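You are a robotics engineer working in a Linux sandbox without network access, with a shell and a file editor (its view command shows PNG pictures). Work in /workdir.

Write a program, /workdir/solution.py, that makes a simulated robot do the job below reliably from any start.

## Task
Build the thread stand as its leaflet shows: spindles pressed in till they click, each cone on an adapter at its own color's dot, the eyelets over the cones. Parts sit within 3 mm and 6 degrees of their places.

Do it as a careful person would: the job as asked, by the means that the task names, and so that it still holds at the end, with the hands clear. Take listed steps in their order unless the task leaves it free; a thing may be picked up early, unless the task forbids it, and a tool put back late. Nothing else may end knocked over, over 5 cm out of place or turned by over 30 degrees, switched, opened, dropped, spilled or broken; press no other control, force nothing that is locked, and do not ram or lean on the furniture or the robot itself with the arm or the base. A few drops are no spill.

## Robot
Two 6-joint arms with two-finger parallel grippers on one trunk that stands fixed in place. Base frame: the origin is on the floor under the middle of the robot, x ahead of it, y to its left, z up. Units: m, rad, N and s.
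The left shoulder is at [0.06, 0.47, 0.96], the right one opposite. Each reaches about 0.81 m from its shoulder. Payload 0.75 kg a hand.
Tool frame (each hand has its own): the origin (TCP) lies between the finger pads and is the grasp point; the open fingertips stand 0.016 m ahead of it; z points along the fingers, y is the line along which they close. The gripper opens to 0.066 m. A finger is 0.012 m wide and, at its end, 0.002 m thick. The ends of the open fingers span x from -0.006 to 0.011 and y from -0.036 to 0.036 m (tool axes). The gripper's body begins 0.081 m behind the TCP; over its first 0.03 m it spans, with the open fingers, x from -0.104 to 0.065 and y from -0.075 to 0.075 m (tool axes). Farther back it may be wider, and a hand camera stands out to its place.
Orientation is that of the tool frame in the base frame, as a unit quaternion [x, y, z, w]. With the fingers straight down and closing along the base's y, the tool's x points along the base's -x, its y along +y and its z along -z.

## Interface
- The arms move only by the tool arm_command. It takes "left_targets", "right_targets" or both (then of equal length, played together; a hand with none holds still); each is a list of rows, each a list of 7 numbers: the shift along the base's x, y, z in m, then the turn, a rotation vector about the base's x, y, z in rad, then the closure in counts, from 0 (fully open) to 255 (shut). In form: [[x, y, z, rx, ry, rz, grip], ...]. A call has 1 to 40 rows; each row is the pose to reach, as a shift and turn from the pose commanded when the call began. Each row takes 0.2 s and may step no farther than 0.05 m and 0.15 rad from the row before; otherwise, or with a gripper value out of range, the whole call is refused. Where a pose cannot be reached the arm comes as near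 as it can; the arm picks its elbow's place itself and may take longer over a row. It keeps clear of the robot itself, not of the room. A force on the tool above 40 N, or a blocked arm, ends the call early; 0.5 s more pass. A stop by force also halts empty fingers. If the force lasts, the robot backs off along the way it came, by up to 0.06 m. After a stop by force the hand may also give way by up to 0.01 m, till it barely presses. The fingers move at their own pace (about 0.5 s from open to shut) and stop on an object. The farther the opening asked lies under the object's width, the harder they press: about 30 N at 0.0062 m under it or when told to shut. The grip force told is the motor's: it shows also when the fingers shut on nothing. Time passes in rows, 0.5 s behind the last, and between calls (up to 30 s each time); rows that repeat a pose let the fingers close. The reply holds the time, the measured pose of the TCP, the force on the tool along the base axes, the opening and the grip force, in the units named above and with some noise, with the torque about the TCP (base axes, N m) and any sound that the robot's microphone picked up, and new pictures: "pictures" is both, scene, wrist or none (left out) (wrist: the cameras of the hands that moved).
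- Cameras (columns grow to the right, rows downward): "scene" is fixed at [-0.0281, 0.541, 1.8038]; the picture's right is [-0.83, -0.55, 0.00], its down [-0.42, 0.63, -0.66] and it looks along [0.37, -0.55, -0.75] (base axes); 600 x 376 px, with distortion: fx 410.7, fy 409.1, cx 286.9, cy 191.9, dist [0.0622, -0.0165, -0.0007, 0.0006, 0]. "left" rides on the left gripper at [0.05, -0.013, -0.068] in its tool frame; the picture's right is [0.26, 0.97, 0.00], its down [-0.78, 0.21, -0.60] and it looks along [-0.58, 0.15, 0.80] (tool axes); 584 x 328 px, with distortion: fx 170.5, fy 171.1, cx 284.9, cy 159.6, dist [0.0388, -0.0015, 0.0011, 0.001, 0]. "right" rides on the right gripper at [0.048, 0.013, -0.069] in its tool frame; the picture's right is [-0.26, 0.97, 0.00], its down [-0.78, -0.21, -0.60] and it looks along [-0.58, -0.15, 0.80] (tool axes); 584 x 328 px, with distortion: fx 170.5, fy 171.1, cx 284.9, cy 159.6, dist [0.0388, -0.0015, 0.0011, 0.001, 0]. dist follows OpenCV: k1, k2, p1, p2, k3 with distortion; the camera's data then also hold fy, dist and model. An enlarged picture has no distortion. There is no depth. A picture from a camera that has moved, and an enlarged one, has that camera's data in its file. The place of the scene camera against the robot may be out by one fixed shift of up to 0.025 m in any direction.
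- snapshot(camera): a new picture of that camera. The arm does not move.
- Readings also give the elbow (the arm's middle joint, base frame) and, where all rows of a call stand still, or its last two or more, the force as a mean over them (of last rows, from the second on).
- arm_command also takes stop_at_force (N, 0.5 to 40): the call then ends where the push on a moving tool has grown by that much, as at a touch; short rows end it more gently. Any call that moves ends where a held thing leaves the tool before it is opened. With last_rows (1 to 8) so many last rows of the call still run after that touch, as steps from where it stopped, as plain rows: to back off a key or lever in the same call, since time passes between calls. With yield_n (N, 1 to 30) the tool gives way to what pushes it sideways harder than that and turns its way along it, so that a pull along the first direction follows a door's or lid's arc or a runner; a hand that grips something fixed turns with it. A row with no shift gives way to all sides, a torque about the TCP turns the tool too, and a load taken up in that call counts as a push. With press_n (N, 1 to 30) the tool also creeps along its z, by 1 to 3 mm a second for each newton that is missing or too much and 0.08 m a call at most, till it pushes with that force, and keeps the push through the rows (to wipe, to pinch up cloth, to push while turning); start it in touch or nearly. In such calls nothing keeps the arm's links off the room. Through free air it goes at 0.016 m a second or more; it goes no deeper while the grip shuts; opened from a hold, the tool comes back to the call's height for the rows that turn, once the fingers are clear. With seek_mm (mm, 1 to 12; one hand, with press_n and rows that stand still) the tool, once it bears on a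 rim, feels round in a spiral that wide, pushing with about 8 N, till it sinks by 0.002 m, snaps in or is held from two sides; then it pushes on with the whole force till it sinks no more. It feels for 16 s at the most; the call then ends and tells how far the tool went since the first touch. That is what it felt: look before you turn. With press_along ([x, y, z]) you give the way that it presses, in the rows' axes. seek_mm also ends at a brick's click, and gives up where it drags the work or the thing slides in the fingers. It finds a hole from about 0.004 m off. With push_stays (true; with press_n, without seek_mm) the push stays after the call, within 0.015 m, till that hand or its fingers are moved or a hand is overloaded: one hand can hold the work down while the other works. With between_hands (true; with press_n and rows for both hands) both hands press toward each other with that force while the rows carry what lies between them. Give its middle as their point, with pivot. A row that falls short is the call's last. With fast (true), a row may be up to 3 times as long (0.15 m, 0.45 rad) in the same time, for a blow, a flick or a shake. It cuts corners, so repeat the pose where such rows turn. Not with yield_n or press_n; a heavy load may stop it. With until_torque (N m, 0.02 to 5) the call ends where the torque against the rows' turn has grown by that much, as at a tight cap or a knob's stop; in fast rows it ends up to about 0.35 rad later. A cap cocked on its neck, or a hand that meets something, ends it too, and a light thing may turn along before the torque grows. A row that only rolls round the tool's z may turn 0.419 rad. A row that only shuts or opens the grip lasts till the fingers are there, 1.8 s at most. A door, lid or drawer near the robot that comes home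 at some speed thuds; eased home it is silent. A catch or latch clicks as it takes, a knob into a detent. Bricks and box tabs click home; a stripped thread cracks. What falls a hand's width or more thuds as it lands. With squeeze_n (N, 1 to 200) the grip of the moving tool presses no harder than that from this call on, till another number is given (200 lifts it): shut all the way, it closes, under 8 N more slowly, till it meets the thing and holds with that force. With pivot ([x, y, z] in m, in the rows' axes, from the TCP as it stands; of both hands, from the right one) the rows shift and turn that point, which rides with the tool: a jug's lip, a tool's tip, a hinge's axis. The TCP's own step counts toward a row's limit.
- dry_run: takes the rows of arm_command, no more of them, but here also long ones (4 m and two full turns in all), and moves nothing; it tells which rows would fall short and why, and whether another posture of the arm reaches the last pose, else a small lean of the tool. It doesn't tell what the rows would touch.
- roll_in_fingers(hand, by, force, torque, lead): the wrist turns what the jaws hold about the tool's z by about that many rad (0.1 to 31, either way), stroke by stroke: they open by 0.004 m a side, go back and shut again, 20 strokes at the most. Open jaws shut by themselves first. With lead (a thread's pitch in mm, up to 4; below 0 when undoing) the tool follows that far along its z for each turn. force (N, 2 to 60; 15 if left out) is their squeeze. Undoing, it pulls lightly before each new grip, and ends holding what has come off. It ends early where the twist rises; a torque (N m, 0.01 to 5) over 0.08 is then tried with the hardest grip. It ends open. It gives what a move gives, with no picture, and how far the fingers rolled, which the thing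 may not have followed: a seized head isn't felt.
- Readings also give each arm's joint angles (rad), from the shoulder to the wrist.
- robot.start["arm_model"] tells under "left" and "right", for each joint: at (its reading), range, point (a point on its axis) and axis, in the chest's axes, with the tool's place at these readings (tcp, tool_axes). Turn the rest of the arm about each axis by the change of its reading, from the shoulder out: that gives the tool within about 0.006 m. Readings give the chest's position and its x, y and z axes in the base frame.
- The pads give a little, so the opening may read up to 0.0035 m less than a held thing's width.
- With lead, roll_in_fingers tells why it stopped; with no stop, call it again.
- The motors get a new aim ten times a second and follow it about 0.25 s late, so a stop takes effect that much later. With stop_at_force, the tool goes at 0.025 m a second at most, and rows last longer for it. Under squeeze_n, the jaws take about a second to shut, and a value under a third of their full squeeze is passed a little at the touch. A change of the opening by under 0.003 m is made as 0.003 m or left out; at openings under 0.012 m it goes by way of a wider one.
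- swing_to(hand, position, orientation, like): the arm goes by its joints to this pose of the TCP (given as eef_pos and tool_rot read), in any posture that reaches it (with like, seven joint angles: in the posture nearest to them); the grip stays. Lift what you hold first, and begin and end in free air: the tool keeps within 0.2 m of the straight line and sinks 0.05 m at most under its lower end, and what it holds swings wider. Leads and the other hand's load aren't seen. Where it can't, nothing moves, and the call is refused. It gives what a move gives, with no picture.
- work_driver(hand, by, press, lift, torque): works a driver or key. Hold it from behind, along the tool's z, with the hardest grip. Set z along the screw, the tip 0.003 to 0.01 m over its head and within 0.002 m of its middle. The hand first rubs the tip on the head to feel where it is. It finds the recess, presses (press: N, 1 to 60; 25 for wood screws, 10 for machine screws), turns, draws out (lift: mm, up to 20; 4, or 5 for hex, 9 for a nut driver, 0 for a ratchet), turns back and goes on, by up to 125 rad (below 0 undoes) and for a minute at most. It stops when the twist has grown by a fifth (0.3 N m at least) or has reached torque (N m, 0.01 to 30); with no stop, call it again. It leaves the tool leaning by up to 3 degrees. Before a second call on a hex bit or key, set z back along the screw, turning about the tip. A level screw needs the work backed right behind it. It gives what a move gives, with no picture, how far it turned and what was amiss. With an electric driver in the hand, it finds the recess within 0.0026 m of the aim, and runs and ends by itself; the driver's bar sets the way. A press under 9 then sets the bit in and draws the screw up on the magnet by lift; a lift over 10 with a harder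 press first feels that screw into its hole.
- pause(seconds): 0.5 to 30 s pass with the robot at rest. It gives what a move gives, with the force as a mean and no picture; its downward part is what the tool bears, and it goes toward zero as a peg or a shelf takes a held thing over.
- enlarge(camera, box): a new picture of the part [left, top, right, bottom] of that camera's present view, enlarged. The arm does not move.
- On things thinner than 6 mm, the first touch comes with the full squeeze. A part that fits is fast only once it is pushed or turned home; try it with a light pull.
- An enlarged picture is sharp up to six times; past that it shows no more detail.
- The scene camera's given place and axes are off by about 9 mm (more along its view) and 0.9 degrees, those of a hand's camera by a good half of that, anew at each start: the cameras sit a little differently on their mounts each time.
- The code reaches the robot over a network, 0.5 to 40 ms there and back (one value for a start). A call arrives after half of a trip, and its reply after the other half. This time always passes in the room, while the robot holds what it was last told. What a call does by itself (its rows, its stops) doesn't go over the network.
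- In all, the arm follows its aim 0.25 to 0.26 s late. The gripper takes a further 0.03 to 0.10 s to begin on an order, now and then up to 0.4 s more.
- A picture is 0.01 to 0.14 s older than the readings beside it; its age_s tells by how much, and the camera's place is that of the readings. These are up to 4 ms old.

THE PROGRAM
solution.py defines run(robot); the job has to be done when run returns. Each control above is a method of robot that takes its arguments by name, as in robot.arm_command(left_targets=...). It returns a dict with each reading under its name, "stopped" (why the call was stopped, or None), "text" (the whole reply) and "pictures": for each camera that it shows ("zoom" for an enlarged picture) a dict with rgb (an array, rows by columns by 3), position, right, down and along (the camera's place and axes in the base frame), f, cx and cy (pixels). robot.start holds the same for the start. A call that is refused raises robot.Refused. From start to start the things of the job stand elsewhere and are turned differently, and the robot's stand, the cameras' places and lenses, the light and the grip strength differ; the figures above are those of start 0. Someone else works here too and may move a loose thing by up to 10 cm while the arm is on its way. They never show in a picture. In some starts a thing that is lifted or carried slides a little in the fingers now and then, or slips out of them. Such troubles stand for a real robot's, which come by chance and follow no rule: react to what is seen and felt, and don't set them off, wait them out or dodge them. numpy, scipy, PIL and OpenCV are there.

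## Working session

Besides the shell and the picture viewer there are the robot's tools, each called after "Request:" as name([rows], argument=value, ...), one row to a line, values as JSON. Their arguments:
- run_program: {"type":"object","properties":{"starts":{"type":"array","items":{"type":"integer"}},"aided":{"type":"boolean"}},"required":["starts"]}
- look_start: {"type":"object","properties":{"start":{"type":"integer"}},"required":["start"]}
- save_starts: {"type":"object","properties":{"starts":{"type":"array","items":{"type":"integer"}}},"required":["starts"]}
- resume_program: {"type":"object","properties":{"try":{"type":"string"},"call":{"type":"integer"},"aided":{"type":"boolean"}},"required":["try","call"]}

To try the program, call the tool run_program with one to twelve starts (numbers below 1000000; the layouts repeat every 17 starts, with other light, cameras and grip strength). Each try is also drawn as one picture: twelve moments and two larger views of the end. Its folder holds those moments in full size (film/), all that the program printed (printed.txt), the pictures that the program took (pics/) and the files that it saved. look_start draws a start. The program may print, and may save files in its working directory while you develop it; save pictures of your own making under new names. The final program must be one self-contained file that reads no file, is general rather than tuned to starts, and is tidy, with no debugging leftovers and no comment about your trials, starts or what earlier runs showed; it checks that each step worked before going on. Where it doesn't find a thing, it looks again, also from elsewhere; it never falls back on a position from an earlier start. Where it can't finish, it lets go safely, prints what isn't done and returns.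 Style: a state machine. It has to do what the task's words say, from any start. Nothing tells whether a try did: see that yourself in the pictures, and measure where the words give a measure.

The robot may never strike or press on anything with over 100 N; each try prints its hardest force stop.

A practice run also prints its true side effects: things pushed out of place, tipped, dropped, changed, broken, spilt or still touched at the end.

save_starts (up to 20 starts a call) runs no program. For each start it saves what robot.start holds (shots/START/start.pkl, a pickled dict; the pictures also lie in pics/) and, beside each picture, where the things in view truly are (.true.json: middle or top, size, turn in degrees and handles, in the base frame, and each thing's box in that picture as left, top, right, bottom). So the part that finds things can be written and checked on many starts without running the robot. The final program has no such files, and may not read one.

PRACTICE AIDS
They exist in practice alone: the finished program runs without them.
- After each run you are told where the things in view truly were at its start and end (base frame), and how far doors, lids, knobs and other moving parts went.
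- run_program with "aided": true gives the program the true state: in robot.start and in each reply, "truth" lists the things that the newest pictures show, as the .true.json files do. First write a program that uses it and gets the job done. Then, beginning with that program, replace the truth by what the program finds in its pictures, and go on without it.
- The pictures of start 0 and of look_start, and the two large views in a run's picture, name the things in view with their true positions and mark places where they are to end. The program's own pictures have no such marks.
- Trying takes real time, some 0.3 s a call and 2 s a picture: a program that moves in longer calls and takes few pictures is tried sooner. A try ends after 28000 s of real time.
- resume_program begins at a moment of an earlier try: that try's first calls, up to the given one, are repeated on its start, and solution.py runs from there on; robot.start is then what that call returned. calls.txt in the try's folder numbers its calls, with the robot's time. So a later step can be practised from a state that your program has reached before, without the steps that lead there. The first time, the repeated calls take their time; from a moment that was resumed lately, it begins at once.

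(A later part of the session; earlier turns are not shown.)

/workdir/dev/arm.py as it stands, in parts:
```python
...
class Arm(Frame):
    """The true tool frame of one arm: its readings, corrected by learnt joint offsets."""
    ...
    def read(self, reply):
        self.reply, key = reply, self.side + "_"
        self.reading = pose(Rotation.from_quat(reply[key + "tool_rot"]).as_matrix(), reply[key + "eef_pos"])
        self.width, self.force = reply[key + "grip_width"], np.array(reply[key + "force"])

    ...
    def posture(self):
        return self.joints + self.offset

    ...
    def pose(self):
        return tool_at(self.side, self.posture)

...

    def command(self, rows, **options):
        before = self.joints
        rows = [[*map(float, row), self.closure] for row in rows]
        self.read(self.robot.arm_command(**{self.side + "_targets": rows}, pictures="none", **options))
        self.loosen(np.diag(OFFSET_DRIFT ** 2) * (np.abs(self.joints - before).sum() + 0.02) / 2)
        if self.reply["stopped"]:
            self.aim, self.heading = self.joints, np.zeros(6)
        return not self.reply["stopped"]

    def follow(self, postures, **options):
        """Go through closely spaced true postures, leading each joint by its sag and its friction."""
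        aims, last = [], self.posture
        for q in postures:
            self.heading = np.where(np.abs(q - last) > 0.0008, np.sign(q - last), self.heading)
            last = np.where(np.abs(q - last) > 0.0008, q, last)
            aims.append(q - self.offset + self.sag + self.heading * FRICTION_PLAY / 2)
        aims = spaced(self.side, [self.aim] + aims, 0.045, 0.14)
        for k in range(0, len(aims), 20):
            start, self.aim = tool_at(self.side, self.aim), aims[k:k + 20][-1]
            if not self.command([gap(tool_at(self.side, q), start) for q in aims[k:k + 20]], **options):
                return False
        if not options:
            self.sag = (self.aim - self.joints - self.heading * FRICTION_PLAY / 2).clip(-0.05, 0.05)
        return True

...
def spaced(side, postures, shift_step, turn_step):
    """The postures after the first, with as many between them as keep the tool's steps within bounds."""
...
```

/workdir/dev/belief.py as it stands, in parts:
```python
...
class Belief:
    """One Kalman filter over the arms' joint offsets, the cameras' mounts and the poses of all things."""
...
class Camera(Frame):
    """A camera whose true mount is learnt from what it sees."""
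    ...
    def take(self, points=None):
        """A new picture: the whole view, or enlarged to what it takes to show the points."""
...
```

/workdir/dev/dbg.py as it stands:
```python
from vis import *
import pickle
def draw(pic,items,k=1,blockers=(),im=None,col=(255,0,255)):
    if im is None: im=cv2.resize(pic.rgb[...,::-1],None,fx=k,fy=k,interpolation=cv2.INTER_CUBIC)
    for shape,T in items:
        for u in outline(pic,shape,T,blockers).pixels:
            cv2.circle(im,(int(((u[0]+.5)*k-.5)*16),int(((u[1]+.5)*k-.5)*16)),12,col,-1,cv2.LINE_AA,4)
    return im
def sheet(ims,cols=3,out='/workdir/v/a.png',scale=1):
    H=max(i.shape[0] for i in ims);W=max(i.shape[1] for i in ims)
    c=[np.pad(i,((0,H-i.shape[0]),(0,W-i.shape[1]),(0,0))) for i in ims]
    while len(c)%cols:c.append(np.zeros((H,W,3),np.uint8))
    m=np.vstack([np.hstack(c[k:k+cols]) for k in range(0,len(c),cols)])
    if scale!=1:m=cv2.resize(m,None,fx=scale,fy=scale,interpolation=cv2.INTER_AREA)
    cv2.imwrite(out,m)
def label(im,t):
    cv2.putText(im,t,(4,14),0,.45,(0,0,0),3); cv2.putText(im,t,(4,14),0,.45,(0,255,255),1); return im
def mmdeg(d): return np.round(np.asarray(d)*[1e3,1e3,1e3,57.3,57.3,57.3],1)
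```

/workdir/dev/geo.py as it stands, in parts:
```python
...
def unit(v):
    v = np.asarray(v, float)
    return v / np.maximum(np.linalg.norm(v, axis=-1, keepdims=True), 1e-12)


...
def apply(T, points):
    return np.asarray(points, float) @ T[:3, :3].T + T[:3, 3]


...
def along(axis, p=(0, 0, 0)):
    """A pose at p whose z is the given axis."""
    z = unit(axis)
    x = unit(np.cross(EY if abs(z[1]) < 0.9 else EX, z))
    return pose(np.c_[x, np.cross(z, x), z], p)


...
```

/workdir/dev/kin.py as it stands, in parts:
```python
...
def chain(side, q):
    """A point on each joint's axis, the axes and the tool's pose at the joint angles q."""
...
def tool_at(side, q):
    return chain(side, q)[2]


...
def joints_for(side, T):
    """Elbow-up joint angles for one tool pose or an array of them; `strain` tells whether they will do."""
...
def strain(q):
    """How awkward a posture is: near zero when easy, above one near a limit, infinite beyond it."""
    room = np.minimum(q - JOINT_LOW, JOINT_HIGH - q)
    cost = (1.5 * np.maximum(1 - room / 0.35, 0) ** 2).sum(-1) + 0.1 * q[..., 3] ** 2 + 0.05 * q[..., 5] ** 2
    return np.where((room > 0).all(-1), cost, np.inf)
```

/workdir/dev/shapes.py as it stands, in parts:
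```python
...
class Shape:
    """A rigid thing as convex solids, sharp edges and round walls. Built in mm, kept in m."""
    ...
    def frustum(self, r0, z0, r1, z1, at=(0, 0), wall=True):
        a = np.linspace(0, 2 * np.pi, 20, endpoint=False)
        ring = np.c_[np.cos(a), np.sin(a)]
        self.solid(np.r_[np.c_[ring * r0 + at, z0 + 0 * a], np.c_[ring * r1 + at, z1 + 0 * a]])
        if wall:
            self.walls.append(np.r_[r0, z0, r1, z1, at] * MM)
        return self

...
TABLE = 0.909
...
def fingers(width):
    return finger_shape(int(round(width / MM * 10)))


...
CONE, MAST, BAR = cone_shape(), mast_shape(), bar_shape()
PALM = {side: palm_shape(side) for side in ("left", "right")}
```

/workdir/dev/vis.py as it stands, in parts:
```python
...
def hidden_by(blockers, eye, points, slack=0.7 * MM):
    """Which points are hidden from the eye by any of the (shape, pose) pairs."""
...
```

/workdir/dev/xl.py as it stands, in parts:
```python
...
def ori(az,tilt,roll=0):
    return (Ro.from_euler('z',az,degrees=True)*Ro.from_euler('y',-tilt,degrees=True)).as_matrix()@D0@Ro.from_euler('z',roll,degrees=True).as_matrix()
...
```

```bash
cd /workdir && head -50 runs/009_start0/printed.txt | cut -c1-220
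```

```text
{'name': 'thread stand base', 'centre': [0.54, -0.229, 0.928], 'size': [0.264, 0.1, 0.038], 'yaw': -80.0, 'tilt': 0, 'foot_top_z': [0.909, 0.947]}
fing True innov [ 0.2  2.2 -6.   0.3 -0.1 -0.3] sd [5.1 5.1 5.  0.6 0.6 0.6] dq [0. 0. 0. 0. 0. 0.] base [0. 0. 0.] 0.22
fingz True innov [-0.  -0.  -0.1  0.2 -0.1 -0. ] sd [0.2 0.2 0.3 0.4 0.4 0.2] dq [0. 0. 0. 0. 0. 0.] base [0. 0. 0.] 0.12
trav [-0.1 -0.8 -2.4 -0.   0.4 -0.1] sag [ 4.83  0.53 -8.83 -3.54  2.97  1.72]
trav [ 0.4 -1.1  3.7  0.5  0.1 -0.2] sag [ 13.39  -3.83  15.91 -10.99 -11.8    7.42]
scene True innov [ -0.5 -35.6 -24.1   0.9   0.2  -0.2] sd [23.8 22.7 19.4  0.8  0.8  1.9] dq [0. 0. 0. 0. 0. 0.] base [ 0.5  1.4 -0.1] 0.25
far True innov [-46.1  88.5  16.1  -8.   -4.6   4.4] sd [21.  22.2 19.9  2.1  2.6  2.3] dq [ 0.9   0.92  1.61  3.46  4.58 -4.69] base [ 4.7 -7.9 -0.3] 0.28
trav [ -7.1   1.  -12.6  -0.4   1.4   1.5] sag [ 12.33  -2.19 -18.68 -42.55  -3.    44.73]
w0 True innov [ 12.  -19.6  -6.9   1.8   1.   -0.8] sd [5.9 7.1 5.6 0.8 0.9 0.7] dq [-0.7  -0.59  1.42  4.46  4.61 -5.79] base [-4.6 -8.6  0.3] 0.21
  glide [ 1.6  1.3  4.1  0.3 -0.8  0.1] sag [ 10.92  -0.66 -12.77 -37.06   3.02  42.84] [ 1.  1.  1. -1. -1.  1.]
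  glide [-0.9  0.9  0.2  0.3  0.1 -0.1] sag [  9.59   0.77 -14.81 -41.71   5.03  40.23] [-1.  1.  1.  1. -1. -1.]
  glide [-0.4  0.6 -0.3 -0.  -0.2  0.3] sag [  8.33   1.32 -17.6  -42.25   9.64  44.52] [-1.  1.  1. -1. -1. -1.]
  again [-0.3  0.1 -0.8 -0.1 -0.2  0.2] sag [  7.34   1.89 -21.9  -39.42  15.04  46.71] [-1.  1. -1. -1.  1.  1.]
  again [-1.4 -1.1 -3.7 -0.3  0.9 -0.6] sag [  5.93  -1.83 -21.85 -31.84   2.46  27.89] [-1.  1. -1.  1.  1.  1.]
  again [-0.1  0.9 -1.5 -0.   0.2 -0.1] sag [  4.28  -6.08 -18.88 -31.04  -0.1   23.73] [-1. -1. -1.  1. -1. -1.]
n0 True innov [-2.1 -4.6 -1.3  0.8 -0.4 -0.5] sd [2.3 1.9 2.6 0.6 0.6 0.5] dq [-0.56 -0.95  1.25  4.69  4.2  -5.59] base [-5.4 -7.2  0.1] 0.21
z0 False innov [0. 0. 0. 0. 0. 0.] sd [0.8 0.4 0.5 0.3 0.4 0.4] dq [-0.56 -0.95  1.25  4.69  4.2  -5.59] base [-5.4 -7.2  0.1] 0.13
trav [ 3.2 -1.2  6.3  0.5 -0.6  0. ] sag [ 13.54 -10.04  -4.56 -36.17  -2.2   32.5 ]
w1 True innov [ 1.4 -2.1 -1.6  0.4 -0.6  0.6] sd [2.4 2.1 2.1 0.5 0.6 0.5] dq [-0.45 -0.92  1.16  4.5   3.84 -6.12] base [-5.  -5.8  0.1] 0.19
  glide [-1.5  1.6  3.3  0.1 -0.6  0.3] sag [  8.7   -1.88  -8.87 -32.36   4.39  32.82] [ 1.  1.  1. -1. -1.  1.]
  glide [-1.8  0.9  0.4  0.2  0.3  0.1] sag [  6.59   0.98 -10.45 -37.86   0.62  33.57] [-1.  1.  1.  1. -1.  1.]
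  glide [ 0.5 -0.3  1.1  0.1  0.1 -0.1] sag [  7.99   1.11  -6.51 -39.76  -3.88  34.03] [-1.  1.  1. -1. -1.  1.]
  again [ 0.3 -1.  -1.1 -0.4 -0.3  0.2] sag [  8.25   1.   -10.78 -31.04   1.87  34.09] [ 1.  1.  1. -1. -1.  1.]
  again [-1.9  0.7 -2.1  0.6  0.6 -0.1] sag [  9.08   1.7  -17.94 -50.     5.16  41.22] [ 1.  1. -1.  1.  1.  1.]
  again [ 0.  -1.7 -1.3 -0.8 -0.   0.3] sag [  9.54   0.67 -18.14 -37.9   -0.26  43.36] [ 1.  1. -1. -1.  1.  1.]
n1 False innov [0. 0. 0. 0. 0. 0.] sd [1.7 1.5 2.  0.5 0.5 0.4] dq [-0.45 -0.92  1.16  4.5   3.84 -6.12] base [-5.  -5.8  0.1] 0.16
z1 False innov [0. 0. 0. 0. 0. 0.] sd [1.7 1.5 2.  0.5 0.5 0.4] dq [-0.45 -0.92  1.16  4.5   3.84 -6.12] base [-5.  -5.8  0.1] 0.19
trav [ 3.  -1.5  5.7  0.5 -0.5 -0.3] sag [ 14.26  -9.92   0.32 -42.64  -4.92  38.83]
w2 True innov [ 2.8 -4.3 -4.2  0.9 -0.3  0.6] sd [2.8 2.6 2.8 0.6 0.6 0.5] dq [-0.46 -0.85  0.88  3.91  3.24 -6.29] base [-5.  -4.7 -0. ] 0.18
  glide [-2.3  1.2  2.5  0.4 -0.5  0.1] sag [ 10.71   1.29 -10.21 -44.47   4.62  37.16] [ 1.  1.  1.  1. -1.  1.]
  glide [ 0.3 -0.6 -0.6 -0.5 -0.1  0.5] sag [ 12.12  -0.21  -9.46 -44.88   3.11  50.  ] [-1.  1.  1. -1. -1. -1.]
  glide [-1.  -0.3  0.3 -0.2  0.   0.3] sag [ 12.64   2.77 -11.73 -48.45   0.94  50.  ] [ 1.  1.  1. -1. -1.  1.]
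  again [-1.   0.1 -1.3 -0.   0.   0.2] sag [ 12.43   3.76 -17.22 -50.     4.5   50.  ] [ 1.  1. -1. -1. -1.  1.]
  again [-1.3  0.3 -3.2 -0.7  0.3  0. ] sag [  6.94   0.08 -19.22 -29.35   0.12  33.61] [ 1.  1. -1. -1.  1.  1.]
  again [-0.5  1.6 -2.2  0.1  0.2  0.2] sag [  4.46  -3.56 -20.92 -33.42   3.19  36.02] [-1. -1. -1.  1. -1. -1.]
n2 False innov [0. 0. 0. 0. 0. 0.] sd [1.7 1.6 2.  0.4 0.5 0.4] dq [-0.46 -0.85  0.88  3.91  3.24 -6.29] base [-5.  -4.7 -0. ] 0.2
z2 False innov [0. 0. 0. 0. 0. 0.] sd [1.7 1.6 2.  0.4 0.5 0.4] dq [-0.46 -0.85  0.88  3.91  3.24 -6.29] base [-5.  -4.7 -0. ] 0.2
trav [ 1.3 -0.8  4.6  0.5 -0.6  0.1] sag [ 15.72  -3.78  -8.8  -43.3    1.29  41.97]
w3 True innov [ 0.6 -4.1 -3.4  0.8 -0.3  0.3] sd [2.8 2.6 3.  0.6 0.6 0.5] dq [-0.44 -0.87  0.6   3.65  2.73 -6.42] base [-5.  -4.  -0.1] 0.17
  glide [-1.   2.6  1.  -0.1 -0.3  0.3] sag [  8.83  -0.57 -11.67 -37.29   5.68  37.48] [ 1.  1.  1. -1. -1.  1.]
  glide [-1.4  1.  -0.4 -0.2  0.3  0.4] sag [  6.35   0.38 -11.91 -38.82  -0.68  44.08] [-1.  1.  1.  1. -1. -1.]
  glide [ 0.  -0.2  1.   0.2 -0.3  0.1] sag [  8.15   3.67 -15.43 -45.74   5.89  50.  ] [-1.  1.  1. -1. -1.  1.]
  again [-0.7 -1.4 -3.  -0.3  0.4 -0.1] sag [  9.27   0.5  -18.13 -39.82   3.34  46.33] [ 1.  1. -1. -1.  1.  1.]
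  again [-0.2  1.3 -0.8  0.2  0.2 -0.2] sag [  6.62  -1.76 -16.84 -40.16   1.72  39.45] [ 1. -1. -1.  1. -1. -1.]
  again [ 0.1  2.  -0.3  0.3  0.2  0. ] sag [  4.03  -4.72 -12.93 -46.53  -1.44  39.2 ] [-1. -1.  1.  1. -1. -1.]
n3 True innov [-1.  -4.2 -1.4  0.6 -0.1 -0.1] sd [1.8 1.7 2.2 0.5 0.5 0.4] dq [-0.46 -1.06  0.38  3.64  2.54 -6.43] base [-5.  -4.2 -0.1] 0.19
z3 True innov [-0.1 -0.   0.1  0.1  0.1  0.1] sd [0.5 0.4 0.5 0.2 0.3 0.3] dq [-0.5  -1.11  0.47  3.56  2.38 -6.45] base [-4.6 -4.8  0. ] 0.13
mount [ 45.03  12.33 -64.38]
```

View /workdir/runs/009_start0/sheet.png

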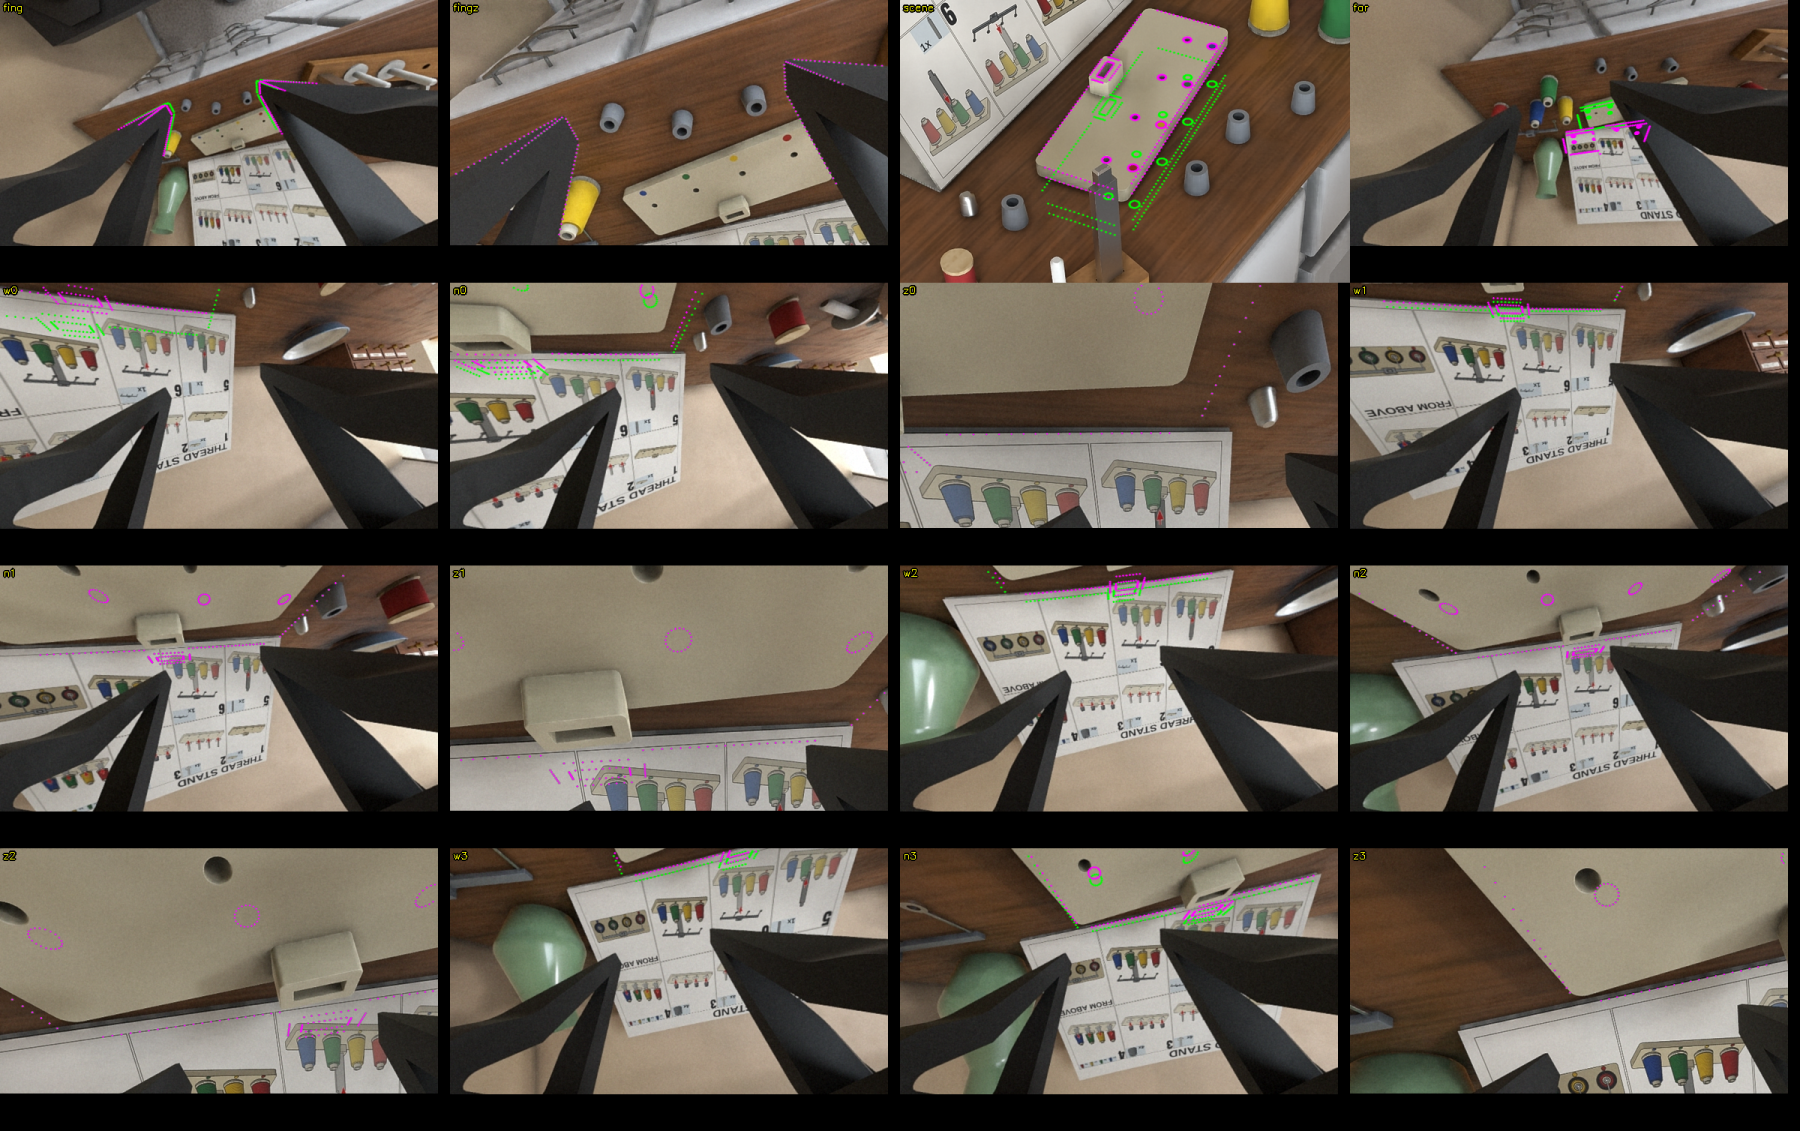

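```bash
cd /workdir/dev && python - <<'EOF'
s=open('arm.py').read()
s=s.replace('''    def command(self, rows, **options):''','''    def body(self, q=None):
        """The (shape, pose) pairs of hand and arm, as they are or at a posture."""
        points, _, tool = chain(self.side, self.posture if q is None else q)
        links = [(LINK, along(points[k + 1] - points[k], points[k])) for k in (1, 2)]
        return [(fingers(self.width), tool), (PALM[self.side], tool)] + links

    def command(self, rows, **options):''')
s=s.replace("clip(-0.05, 0.05)","clip(-0.1, 0.1)")
open('arm.py','w').write(s)
s=open('shapes.py').read()
s=s.replace('''PALM = {''','''LINK = Shape(grain=15.0).frustum(45, -40, 45, 320)
PALM = {''')
open('shapes.py','w').write(s)
EOF
cat > /workdir/solution.py <<'EOF'
import sys; sys.path.insert(0,'/workdir/dev')
from arm import *
from dbg import *
from xl import ori
import time
np.set_printoptions(precision=2,suppress=True,linewidth=200)
class Thing(Frame):
    def __init__(s,b,shape,T,cov,parent=None):
        super().__init__(b,T,cov,parent); s.shape=shape
class Rec:
    def __init__(s,r): s.r=r; s.start=r.start; s.log=[]; s.truth={}; s.tag=''
    def note(s,rep):
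        for t in rep.get('truth',[]): s.truth[(t['name'],tuple(t['centre']))]=t
        return rep
    def arm_command(s,**k): return s.r.arm_command(**k)
    def snapshot(s,camera):
        r=s.note(s.r.snapshot(camera=camera)); s.log.append((s.tag,camera,None,r['pictures'][camera])); return r
    def enlarge(s,camera,box):
        r=s.note(s.r.enlarge(camera=camera,box=box)); s.log.append((s.tag,camera,box,r['pictures']['zoom'])); return r
def run(robot):
    robot=Rec(robot)
    B=Belief(); R=Arm(B,robot,'right'); L=Arm(B,robot,'left'); SC=Camera(B,robot,'scene')
    def trav(a,q):
        if q.shape!=(6,): q=joints_for(a.side,q)
        assert np.isfinite(strain(q)),q
        a.follow(spaced(a.side,[a.posture,q],.035,.11))
    grid=np.array([(x,y,TABLE+.02) for x in np.arange(.3,.65,.03) for y in np.arange(-.68,.4,.03)])
    for a in (L,R):
        robot.tag='fing'
        a.camera.take(); a.camera.take(apply(a.pose,[(0,.04,.02),(0,-.04,.02),(.02,.04,-.015),(.02,-.04,-.015),(-.02,0,0)]))
        sg=1 if a is L else -1
        C=[np.array([w*sg,-.62,1.75,0,1.85,0]) for w in ((.3,.6,.9) if a is L else (0,-.3,-.6,-.9,-1.2))]
        n=[hidden_by(a.body(q),SC.pose[:3,3],grid).sum() for q in C]; print(a.side,n,tool_at(a.side,C[0])[:3,3])
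        trav(a,C[int(np.argmin(n))]); a.park=a.posture
    robot.tag='park'
    SC.take()
    for y in (-.56,-.36,-.16,.04,.24):
        SC.take(np.array([(x,y+d,TABLE) for x in (.3,.66) for d in (-.1,.1)]))
        for x in (.39,.57): SC.take(np.array([(x+e,y+d,TABLE+h) for e in (-.1,.1) for d in (-.11,.11) for h in (0,.04)]))
    T=list(robot.truth.values())
    b=np.array([t for t in T if t['name']=='thread stand base'][0]['centre']); r=np.array([t for t in T if t['name']=='spindle rack'][0]['centre'])
    def view(a,tag,P,az,tilt,d):
        robot.tag=tag; Rm=ori(az,tilt); ray=Rm@unit([-.36,0,.93])
        trav(a,pose(Rm,np.r_[P[:2],TABLE]-ray*d-Rm@np.array([.048,0,-.069])))
        a.camera.take()
        for dy in (-.09,0,.09): a.camera.take(np.array([(P[0]+e,P[1]+dy+d,TABLE) for e in (-.08,.08) for d in (-.1,.1)]))
    view(R,'base',b,0,0,.28); view(R,'front',b-[.1,0,0],0,-10,.28); view(R,'cones',np.array([.5,-.47]),0,-5,.30); trav(R,R.park)
    view(L,'rack',r+[0,.06,0],0,-10,.3); view(L,'rack2',r+[.03,-.05,0],-40,0,.3)
    pickle.dump(dict(log=robot.log,truth=list(robot.truth.values()),start=robot.start),open('log.pkl','wb'))
EOF
```

```text
(no output)
```

Request:
run_program(starts=[100,101], aided=true)

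```text
start 100: the program crashed; ended at 9 s after 22 calls; force stops 0; side effects: none; picture: runs/010_start100/film.png
truly, at the start (base frame, m): thread stand base middle [0.499, -0.165, 0.928], turned -86.0 degrees; cone adapter middle [0.323, -0.042, 0.922], turned 101.0 degrees; red thread cone middle [0.34, -0.456, 0.95], turned 90.0 degrees; cone adapter middle [0.391, -0.149, 0.922], turned -56.0 degrees; yellow thread cone middle [0.458, -0.403, 0.95], turned -116.0 degrees; cone adapter middle [0.338, -0.178, 0.922], turned -75.0 degrees; green thread cone middle [0.362, -0.331, 0.95], turned -138.0 degrees; cone adapter middle [0.353, -0.243, 0.922], turned -165.0 degrees; blue thread cone middle [0.425, -0.495, 0.95], turned -72.0 degrees; flat mast middle [0.365, 0.025, 0.994], turned -92.0 degrees; thread guide bar middle [0.536, -0.445, 0.917], turned -90.0 degrees; cone spindle middle [0.424, 0.295, 0.922], turned 177.0 degrees; cone spindle middle [0.331, 0.212, 0.922], turned -159.0 degrees; cone spindle middle [0.308, 0.131, 0.922], turned 179.0 degrees; cone spindle middle [0.4, 0.017, 0.922], turned -138.0 degrees; spindle rack middle [0.369, 0.142, 0.923], turned -92.0 degrees
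truly, at the end (base frame, m): thread stand base middle [0.499, -0.165, 0.928], turned -86.0 degrees; cone adapter middle [0.323, -0.042, 0.922], turned 101.0 degrees; red thread cone middle [0.34, -0.456, 0.95], turned 90.0 degrees; cone adapter middle [0.391, -0.149, 0.922], turned -56.0 degrees; yellow thread cone middle [0.458, -0.403, 0.95], turned -116.0 degrees; cone adapter middle [0.338, -0.178, 0.922], turned -75.0 degrees; green thread cone middle [0.362, -0.331, 0.95], turned -138.0 degrees; cone adapter middle [0.353, -0.243, 0.922], turned -165.0 degrees; blue thread cone middle [0.425, -0.495, 0.95], turned -72.0 degrees; flat mast middle [0.365, 0.025, 0.994], turned -92.0 degrees; thread guide bar middle [0.536, -0.445, 0.917], turned -90.0 degrees; cone spindle middle [0.424, 0.295, 0.922], turned 177.0 degrees; cone spindle middle [0.331, 0.212, 0.922], turned -159.0 degrees; cone spindle middle [0.308, 0.131, 0.922], turned 179.0 degrees; cone spindle middle [0.4, 0.017, 0.922], turned -138.0 degrees
left [np.int64(0), np.int64(0), np.int64(0)] [0.23 0.52 1.17]
right [np.int64(2), np.int64(15), np.int64(14), np.int64(2), np.int64(0)] [ 0.24 -0.47  1.17]
Traceback (most recent call last):
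  File "solution.py", line 47, in run
    view(R,'base',b,0,0,.28); view(R,'front',b-[.1,0,0],0,-10,.28); view(R,'cones',np.array([.5,-.47]),0,-5,.30); trav(R,R.park)
    ~~~~^^^^^^^^^^^^^^^^^^^^
  File "solution.py", line 44, in view
    trav(a,pose(Rm,np.r_[P[:2],TABLE]-ray*d-Rm@np.array([.048,0,-.069])))
    ~~~~^^^^^^^^^^^^^^^^^^^^^^^^^^^^^^^^^^^^^^^^^^^^^^^^^^^^^^^^^^^^^^^^^
  File "solution.py", line 25, in trav
    assert np.isfinite(strain(q)),q
           ~~~~~~~~~~~^^^^^^^^^^^
AssertionError: [0.67 0.61 0.51 0.   2.02 0.67]

start 101: the program ran to its end; ended at 17 s after 48 calls; force stops 0; side effects: none; picture: runs/010_start101/film.png
truly, at the start (base frame, m): thread stand base middle [0.512, -0.216, 0.928], turned -87.0 degrees; cone adapter middle [0.36, -0.062, 0.922], turned -110.0 degrees; red thread cone middle [0.357, -0.533, 0.95], turned 26.0 degrees; cone adapter middle [0.42, -0.224, 0.922], turned -107.0 degrees; yellow thread cone middle [0.444, -0.402, 0.95], turned -109.0 degrees; cone adapter middle [0.336, -0.155, 0.922], turned -41.0 degrees; green thread cone middle [0.365, -0.448, 0.95], turned -97.0 degrees; cone adapter middle [0.355, -0.288, 0.922], turned 52.0 degrees; blue thread cone middle [0.461, -0.5, 0.95], turned -5.0 degrees; flat mast middle [0.417, 0.023, 0.994], turned -85.0 degrees; thread guide bar middle [0.542, -0.519, 0.917], turned -92.0 degrees; cone spindle middle [0.357, 0.224, 0.922], turned -143.0 degrees; cone spindle middle [0.401, 0.192, 0.963], turned -85.0 degrees; cone spindle middle [0.407, 0.135, 0.963], turned -85.0 degrees; cone spindle middle [0.339, -0.015, 0.922], turned 71.0 degrees; spindle rack middle [0.406, 0.141, 0.923], turned -85.0 degrees
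truly, at the end (base frame, m): thread stand base middle [0.512, -0.216, 0.928], turned -87.0 degrees; cone adapter middle [0.36, -0.062, 0.922], turned -110.0 degrees; red thread cone middle [0.357, -0.533, 0.95], turned 26.0 degrees; cone adapter middle [0.42, -0.224, 0.922], turned -107.0 degrees; yellow thread cone middle [0.444, -0.402, 0.95], turned -109.0 degrees; cone adapter middle [0.336, -0.155, 0.922], turned -41.0 degrees; green thread cone middle [0.365, -0.448, 0.95], turned -97.0 degrees; cone adapter middle [0.355, -0.288, 0.922], turned 52.0 degrees; blue thread cone middle [0.461, -0.5, 0.95], turned -5.0 degrees; flat mast middle [0.417, 0.023, 0.994], turned -85.0 degrees; thread guide bar middle [0.542, -0.519, 0.917], turned -92.0 degrees; cone spindle middle [0.357, 0.224, 0.922], turned -143.0 degrees; cone spindle middle [0.401, 0.192, 0.963], turned -85.0 degrees; cone spindle middle [0.407, 0.135, 0.963], turned -85.0 degrees; cone spindle middle [0.339, -0.015, 0.922], turned 71.0 degrees; spindle rack middle [0.406, 0.141, 0.923], turned -85.0 degrees
left [np.int64(0), np.int64(0), np.int64(0)] [0.23 0.52 1.17]
right [np.int64(0), np.int64(3), np.int64(5), np.int64(9), np.int64(8)] [ 0.24 -0.47  1.17]
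```

```bash
cd /workdir && python - <<'EOF'
s=open('solution.py').read()
s=s.replace('''        robot.tag=tag; Rm=ori(az,tilt); ray=Rm@unit([-.36,0,.93])
        trav(a,pose(Rm,np.r_[P[:2],TABLE]-ray*d-Rm@np.array([.048,0,-.069])))
''','''        robot.tag=tag
        for tilt in range(tilt,40,4):
            Rm=ori(az,tilt); ray=Rm@unit([-.36,0,.93]); T=pose(Rm,np.r_[P[:2],TABLE]-ray*d-Rm@np.array([.048,0,-.069])); T[2,3]=max(T[2,3],1.11)
            if np.isfinite(strain(joints_for(a.side,T))): break
        trav(a,T)
''').replace("view(R,'base',b,0,0,.28)","view(R,'base',b,15,0,.28)").replace("; print(a.side,n,tool_at(a.side,C[0])[:3,3])","")
open('solution.py','w').write(s)
EOF
```

```text
(no output)
```

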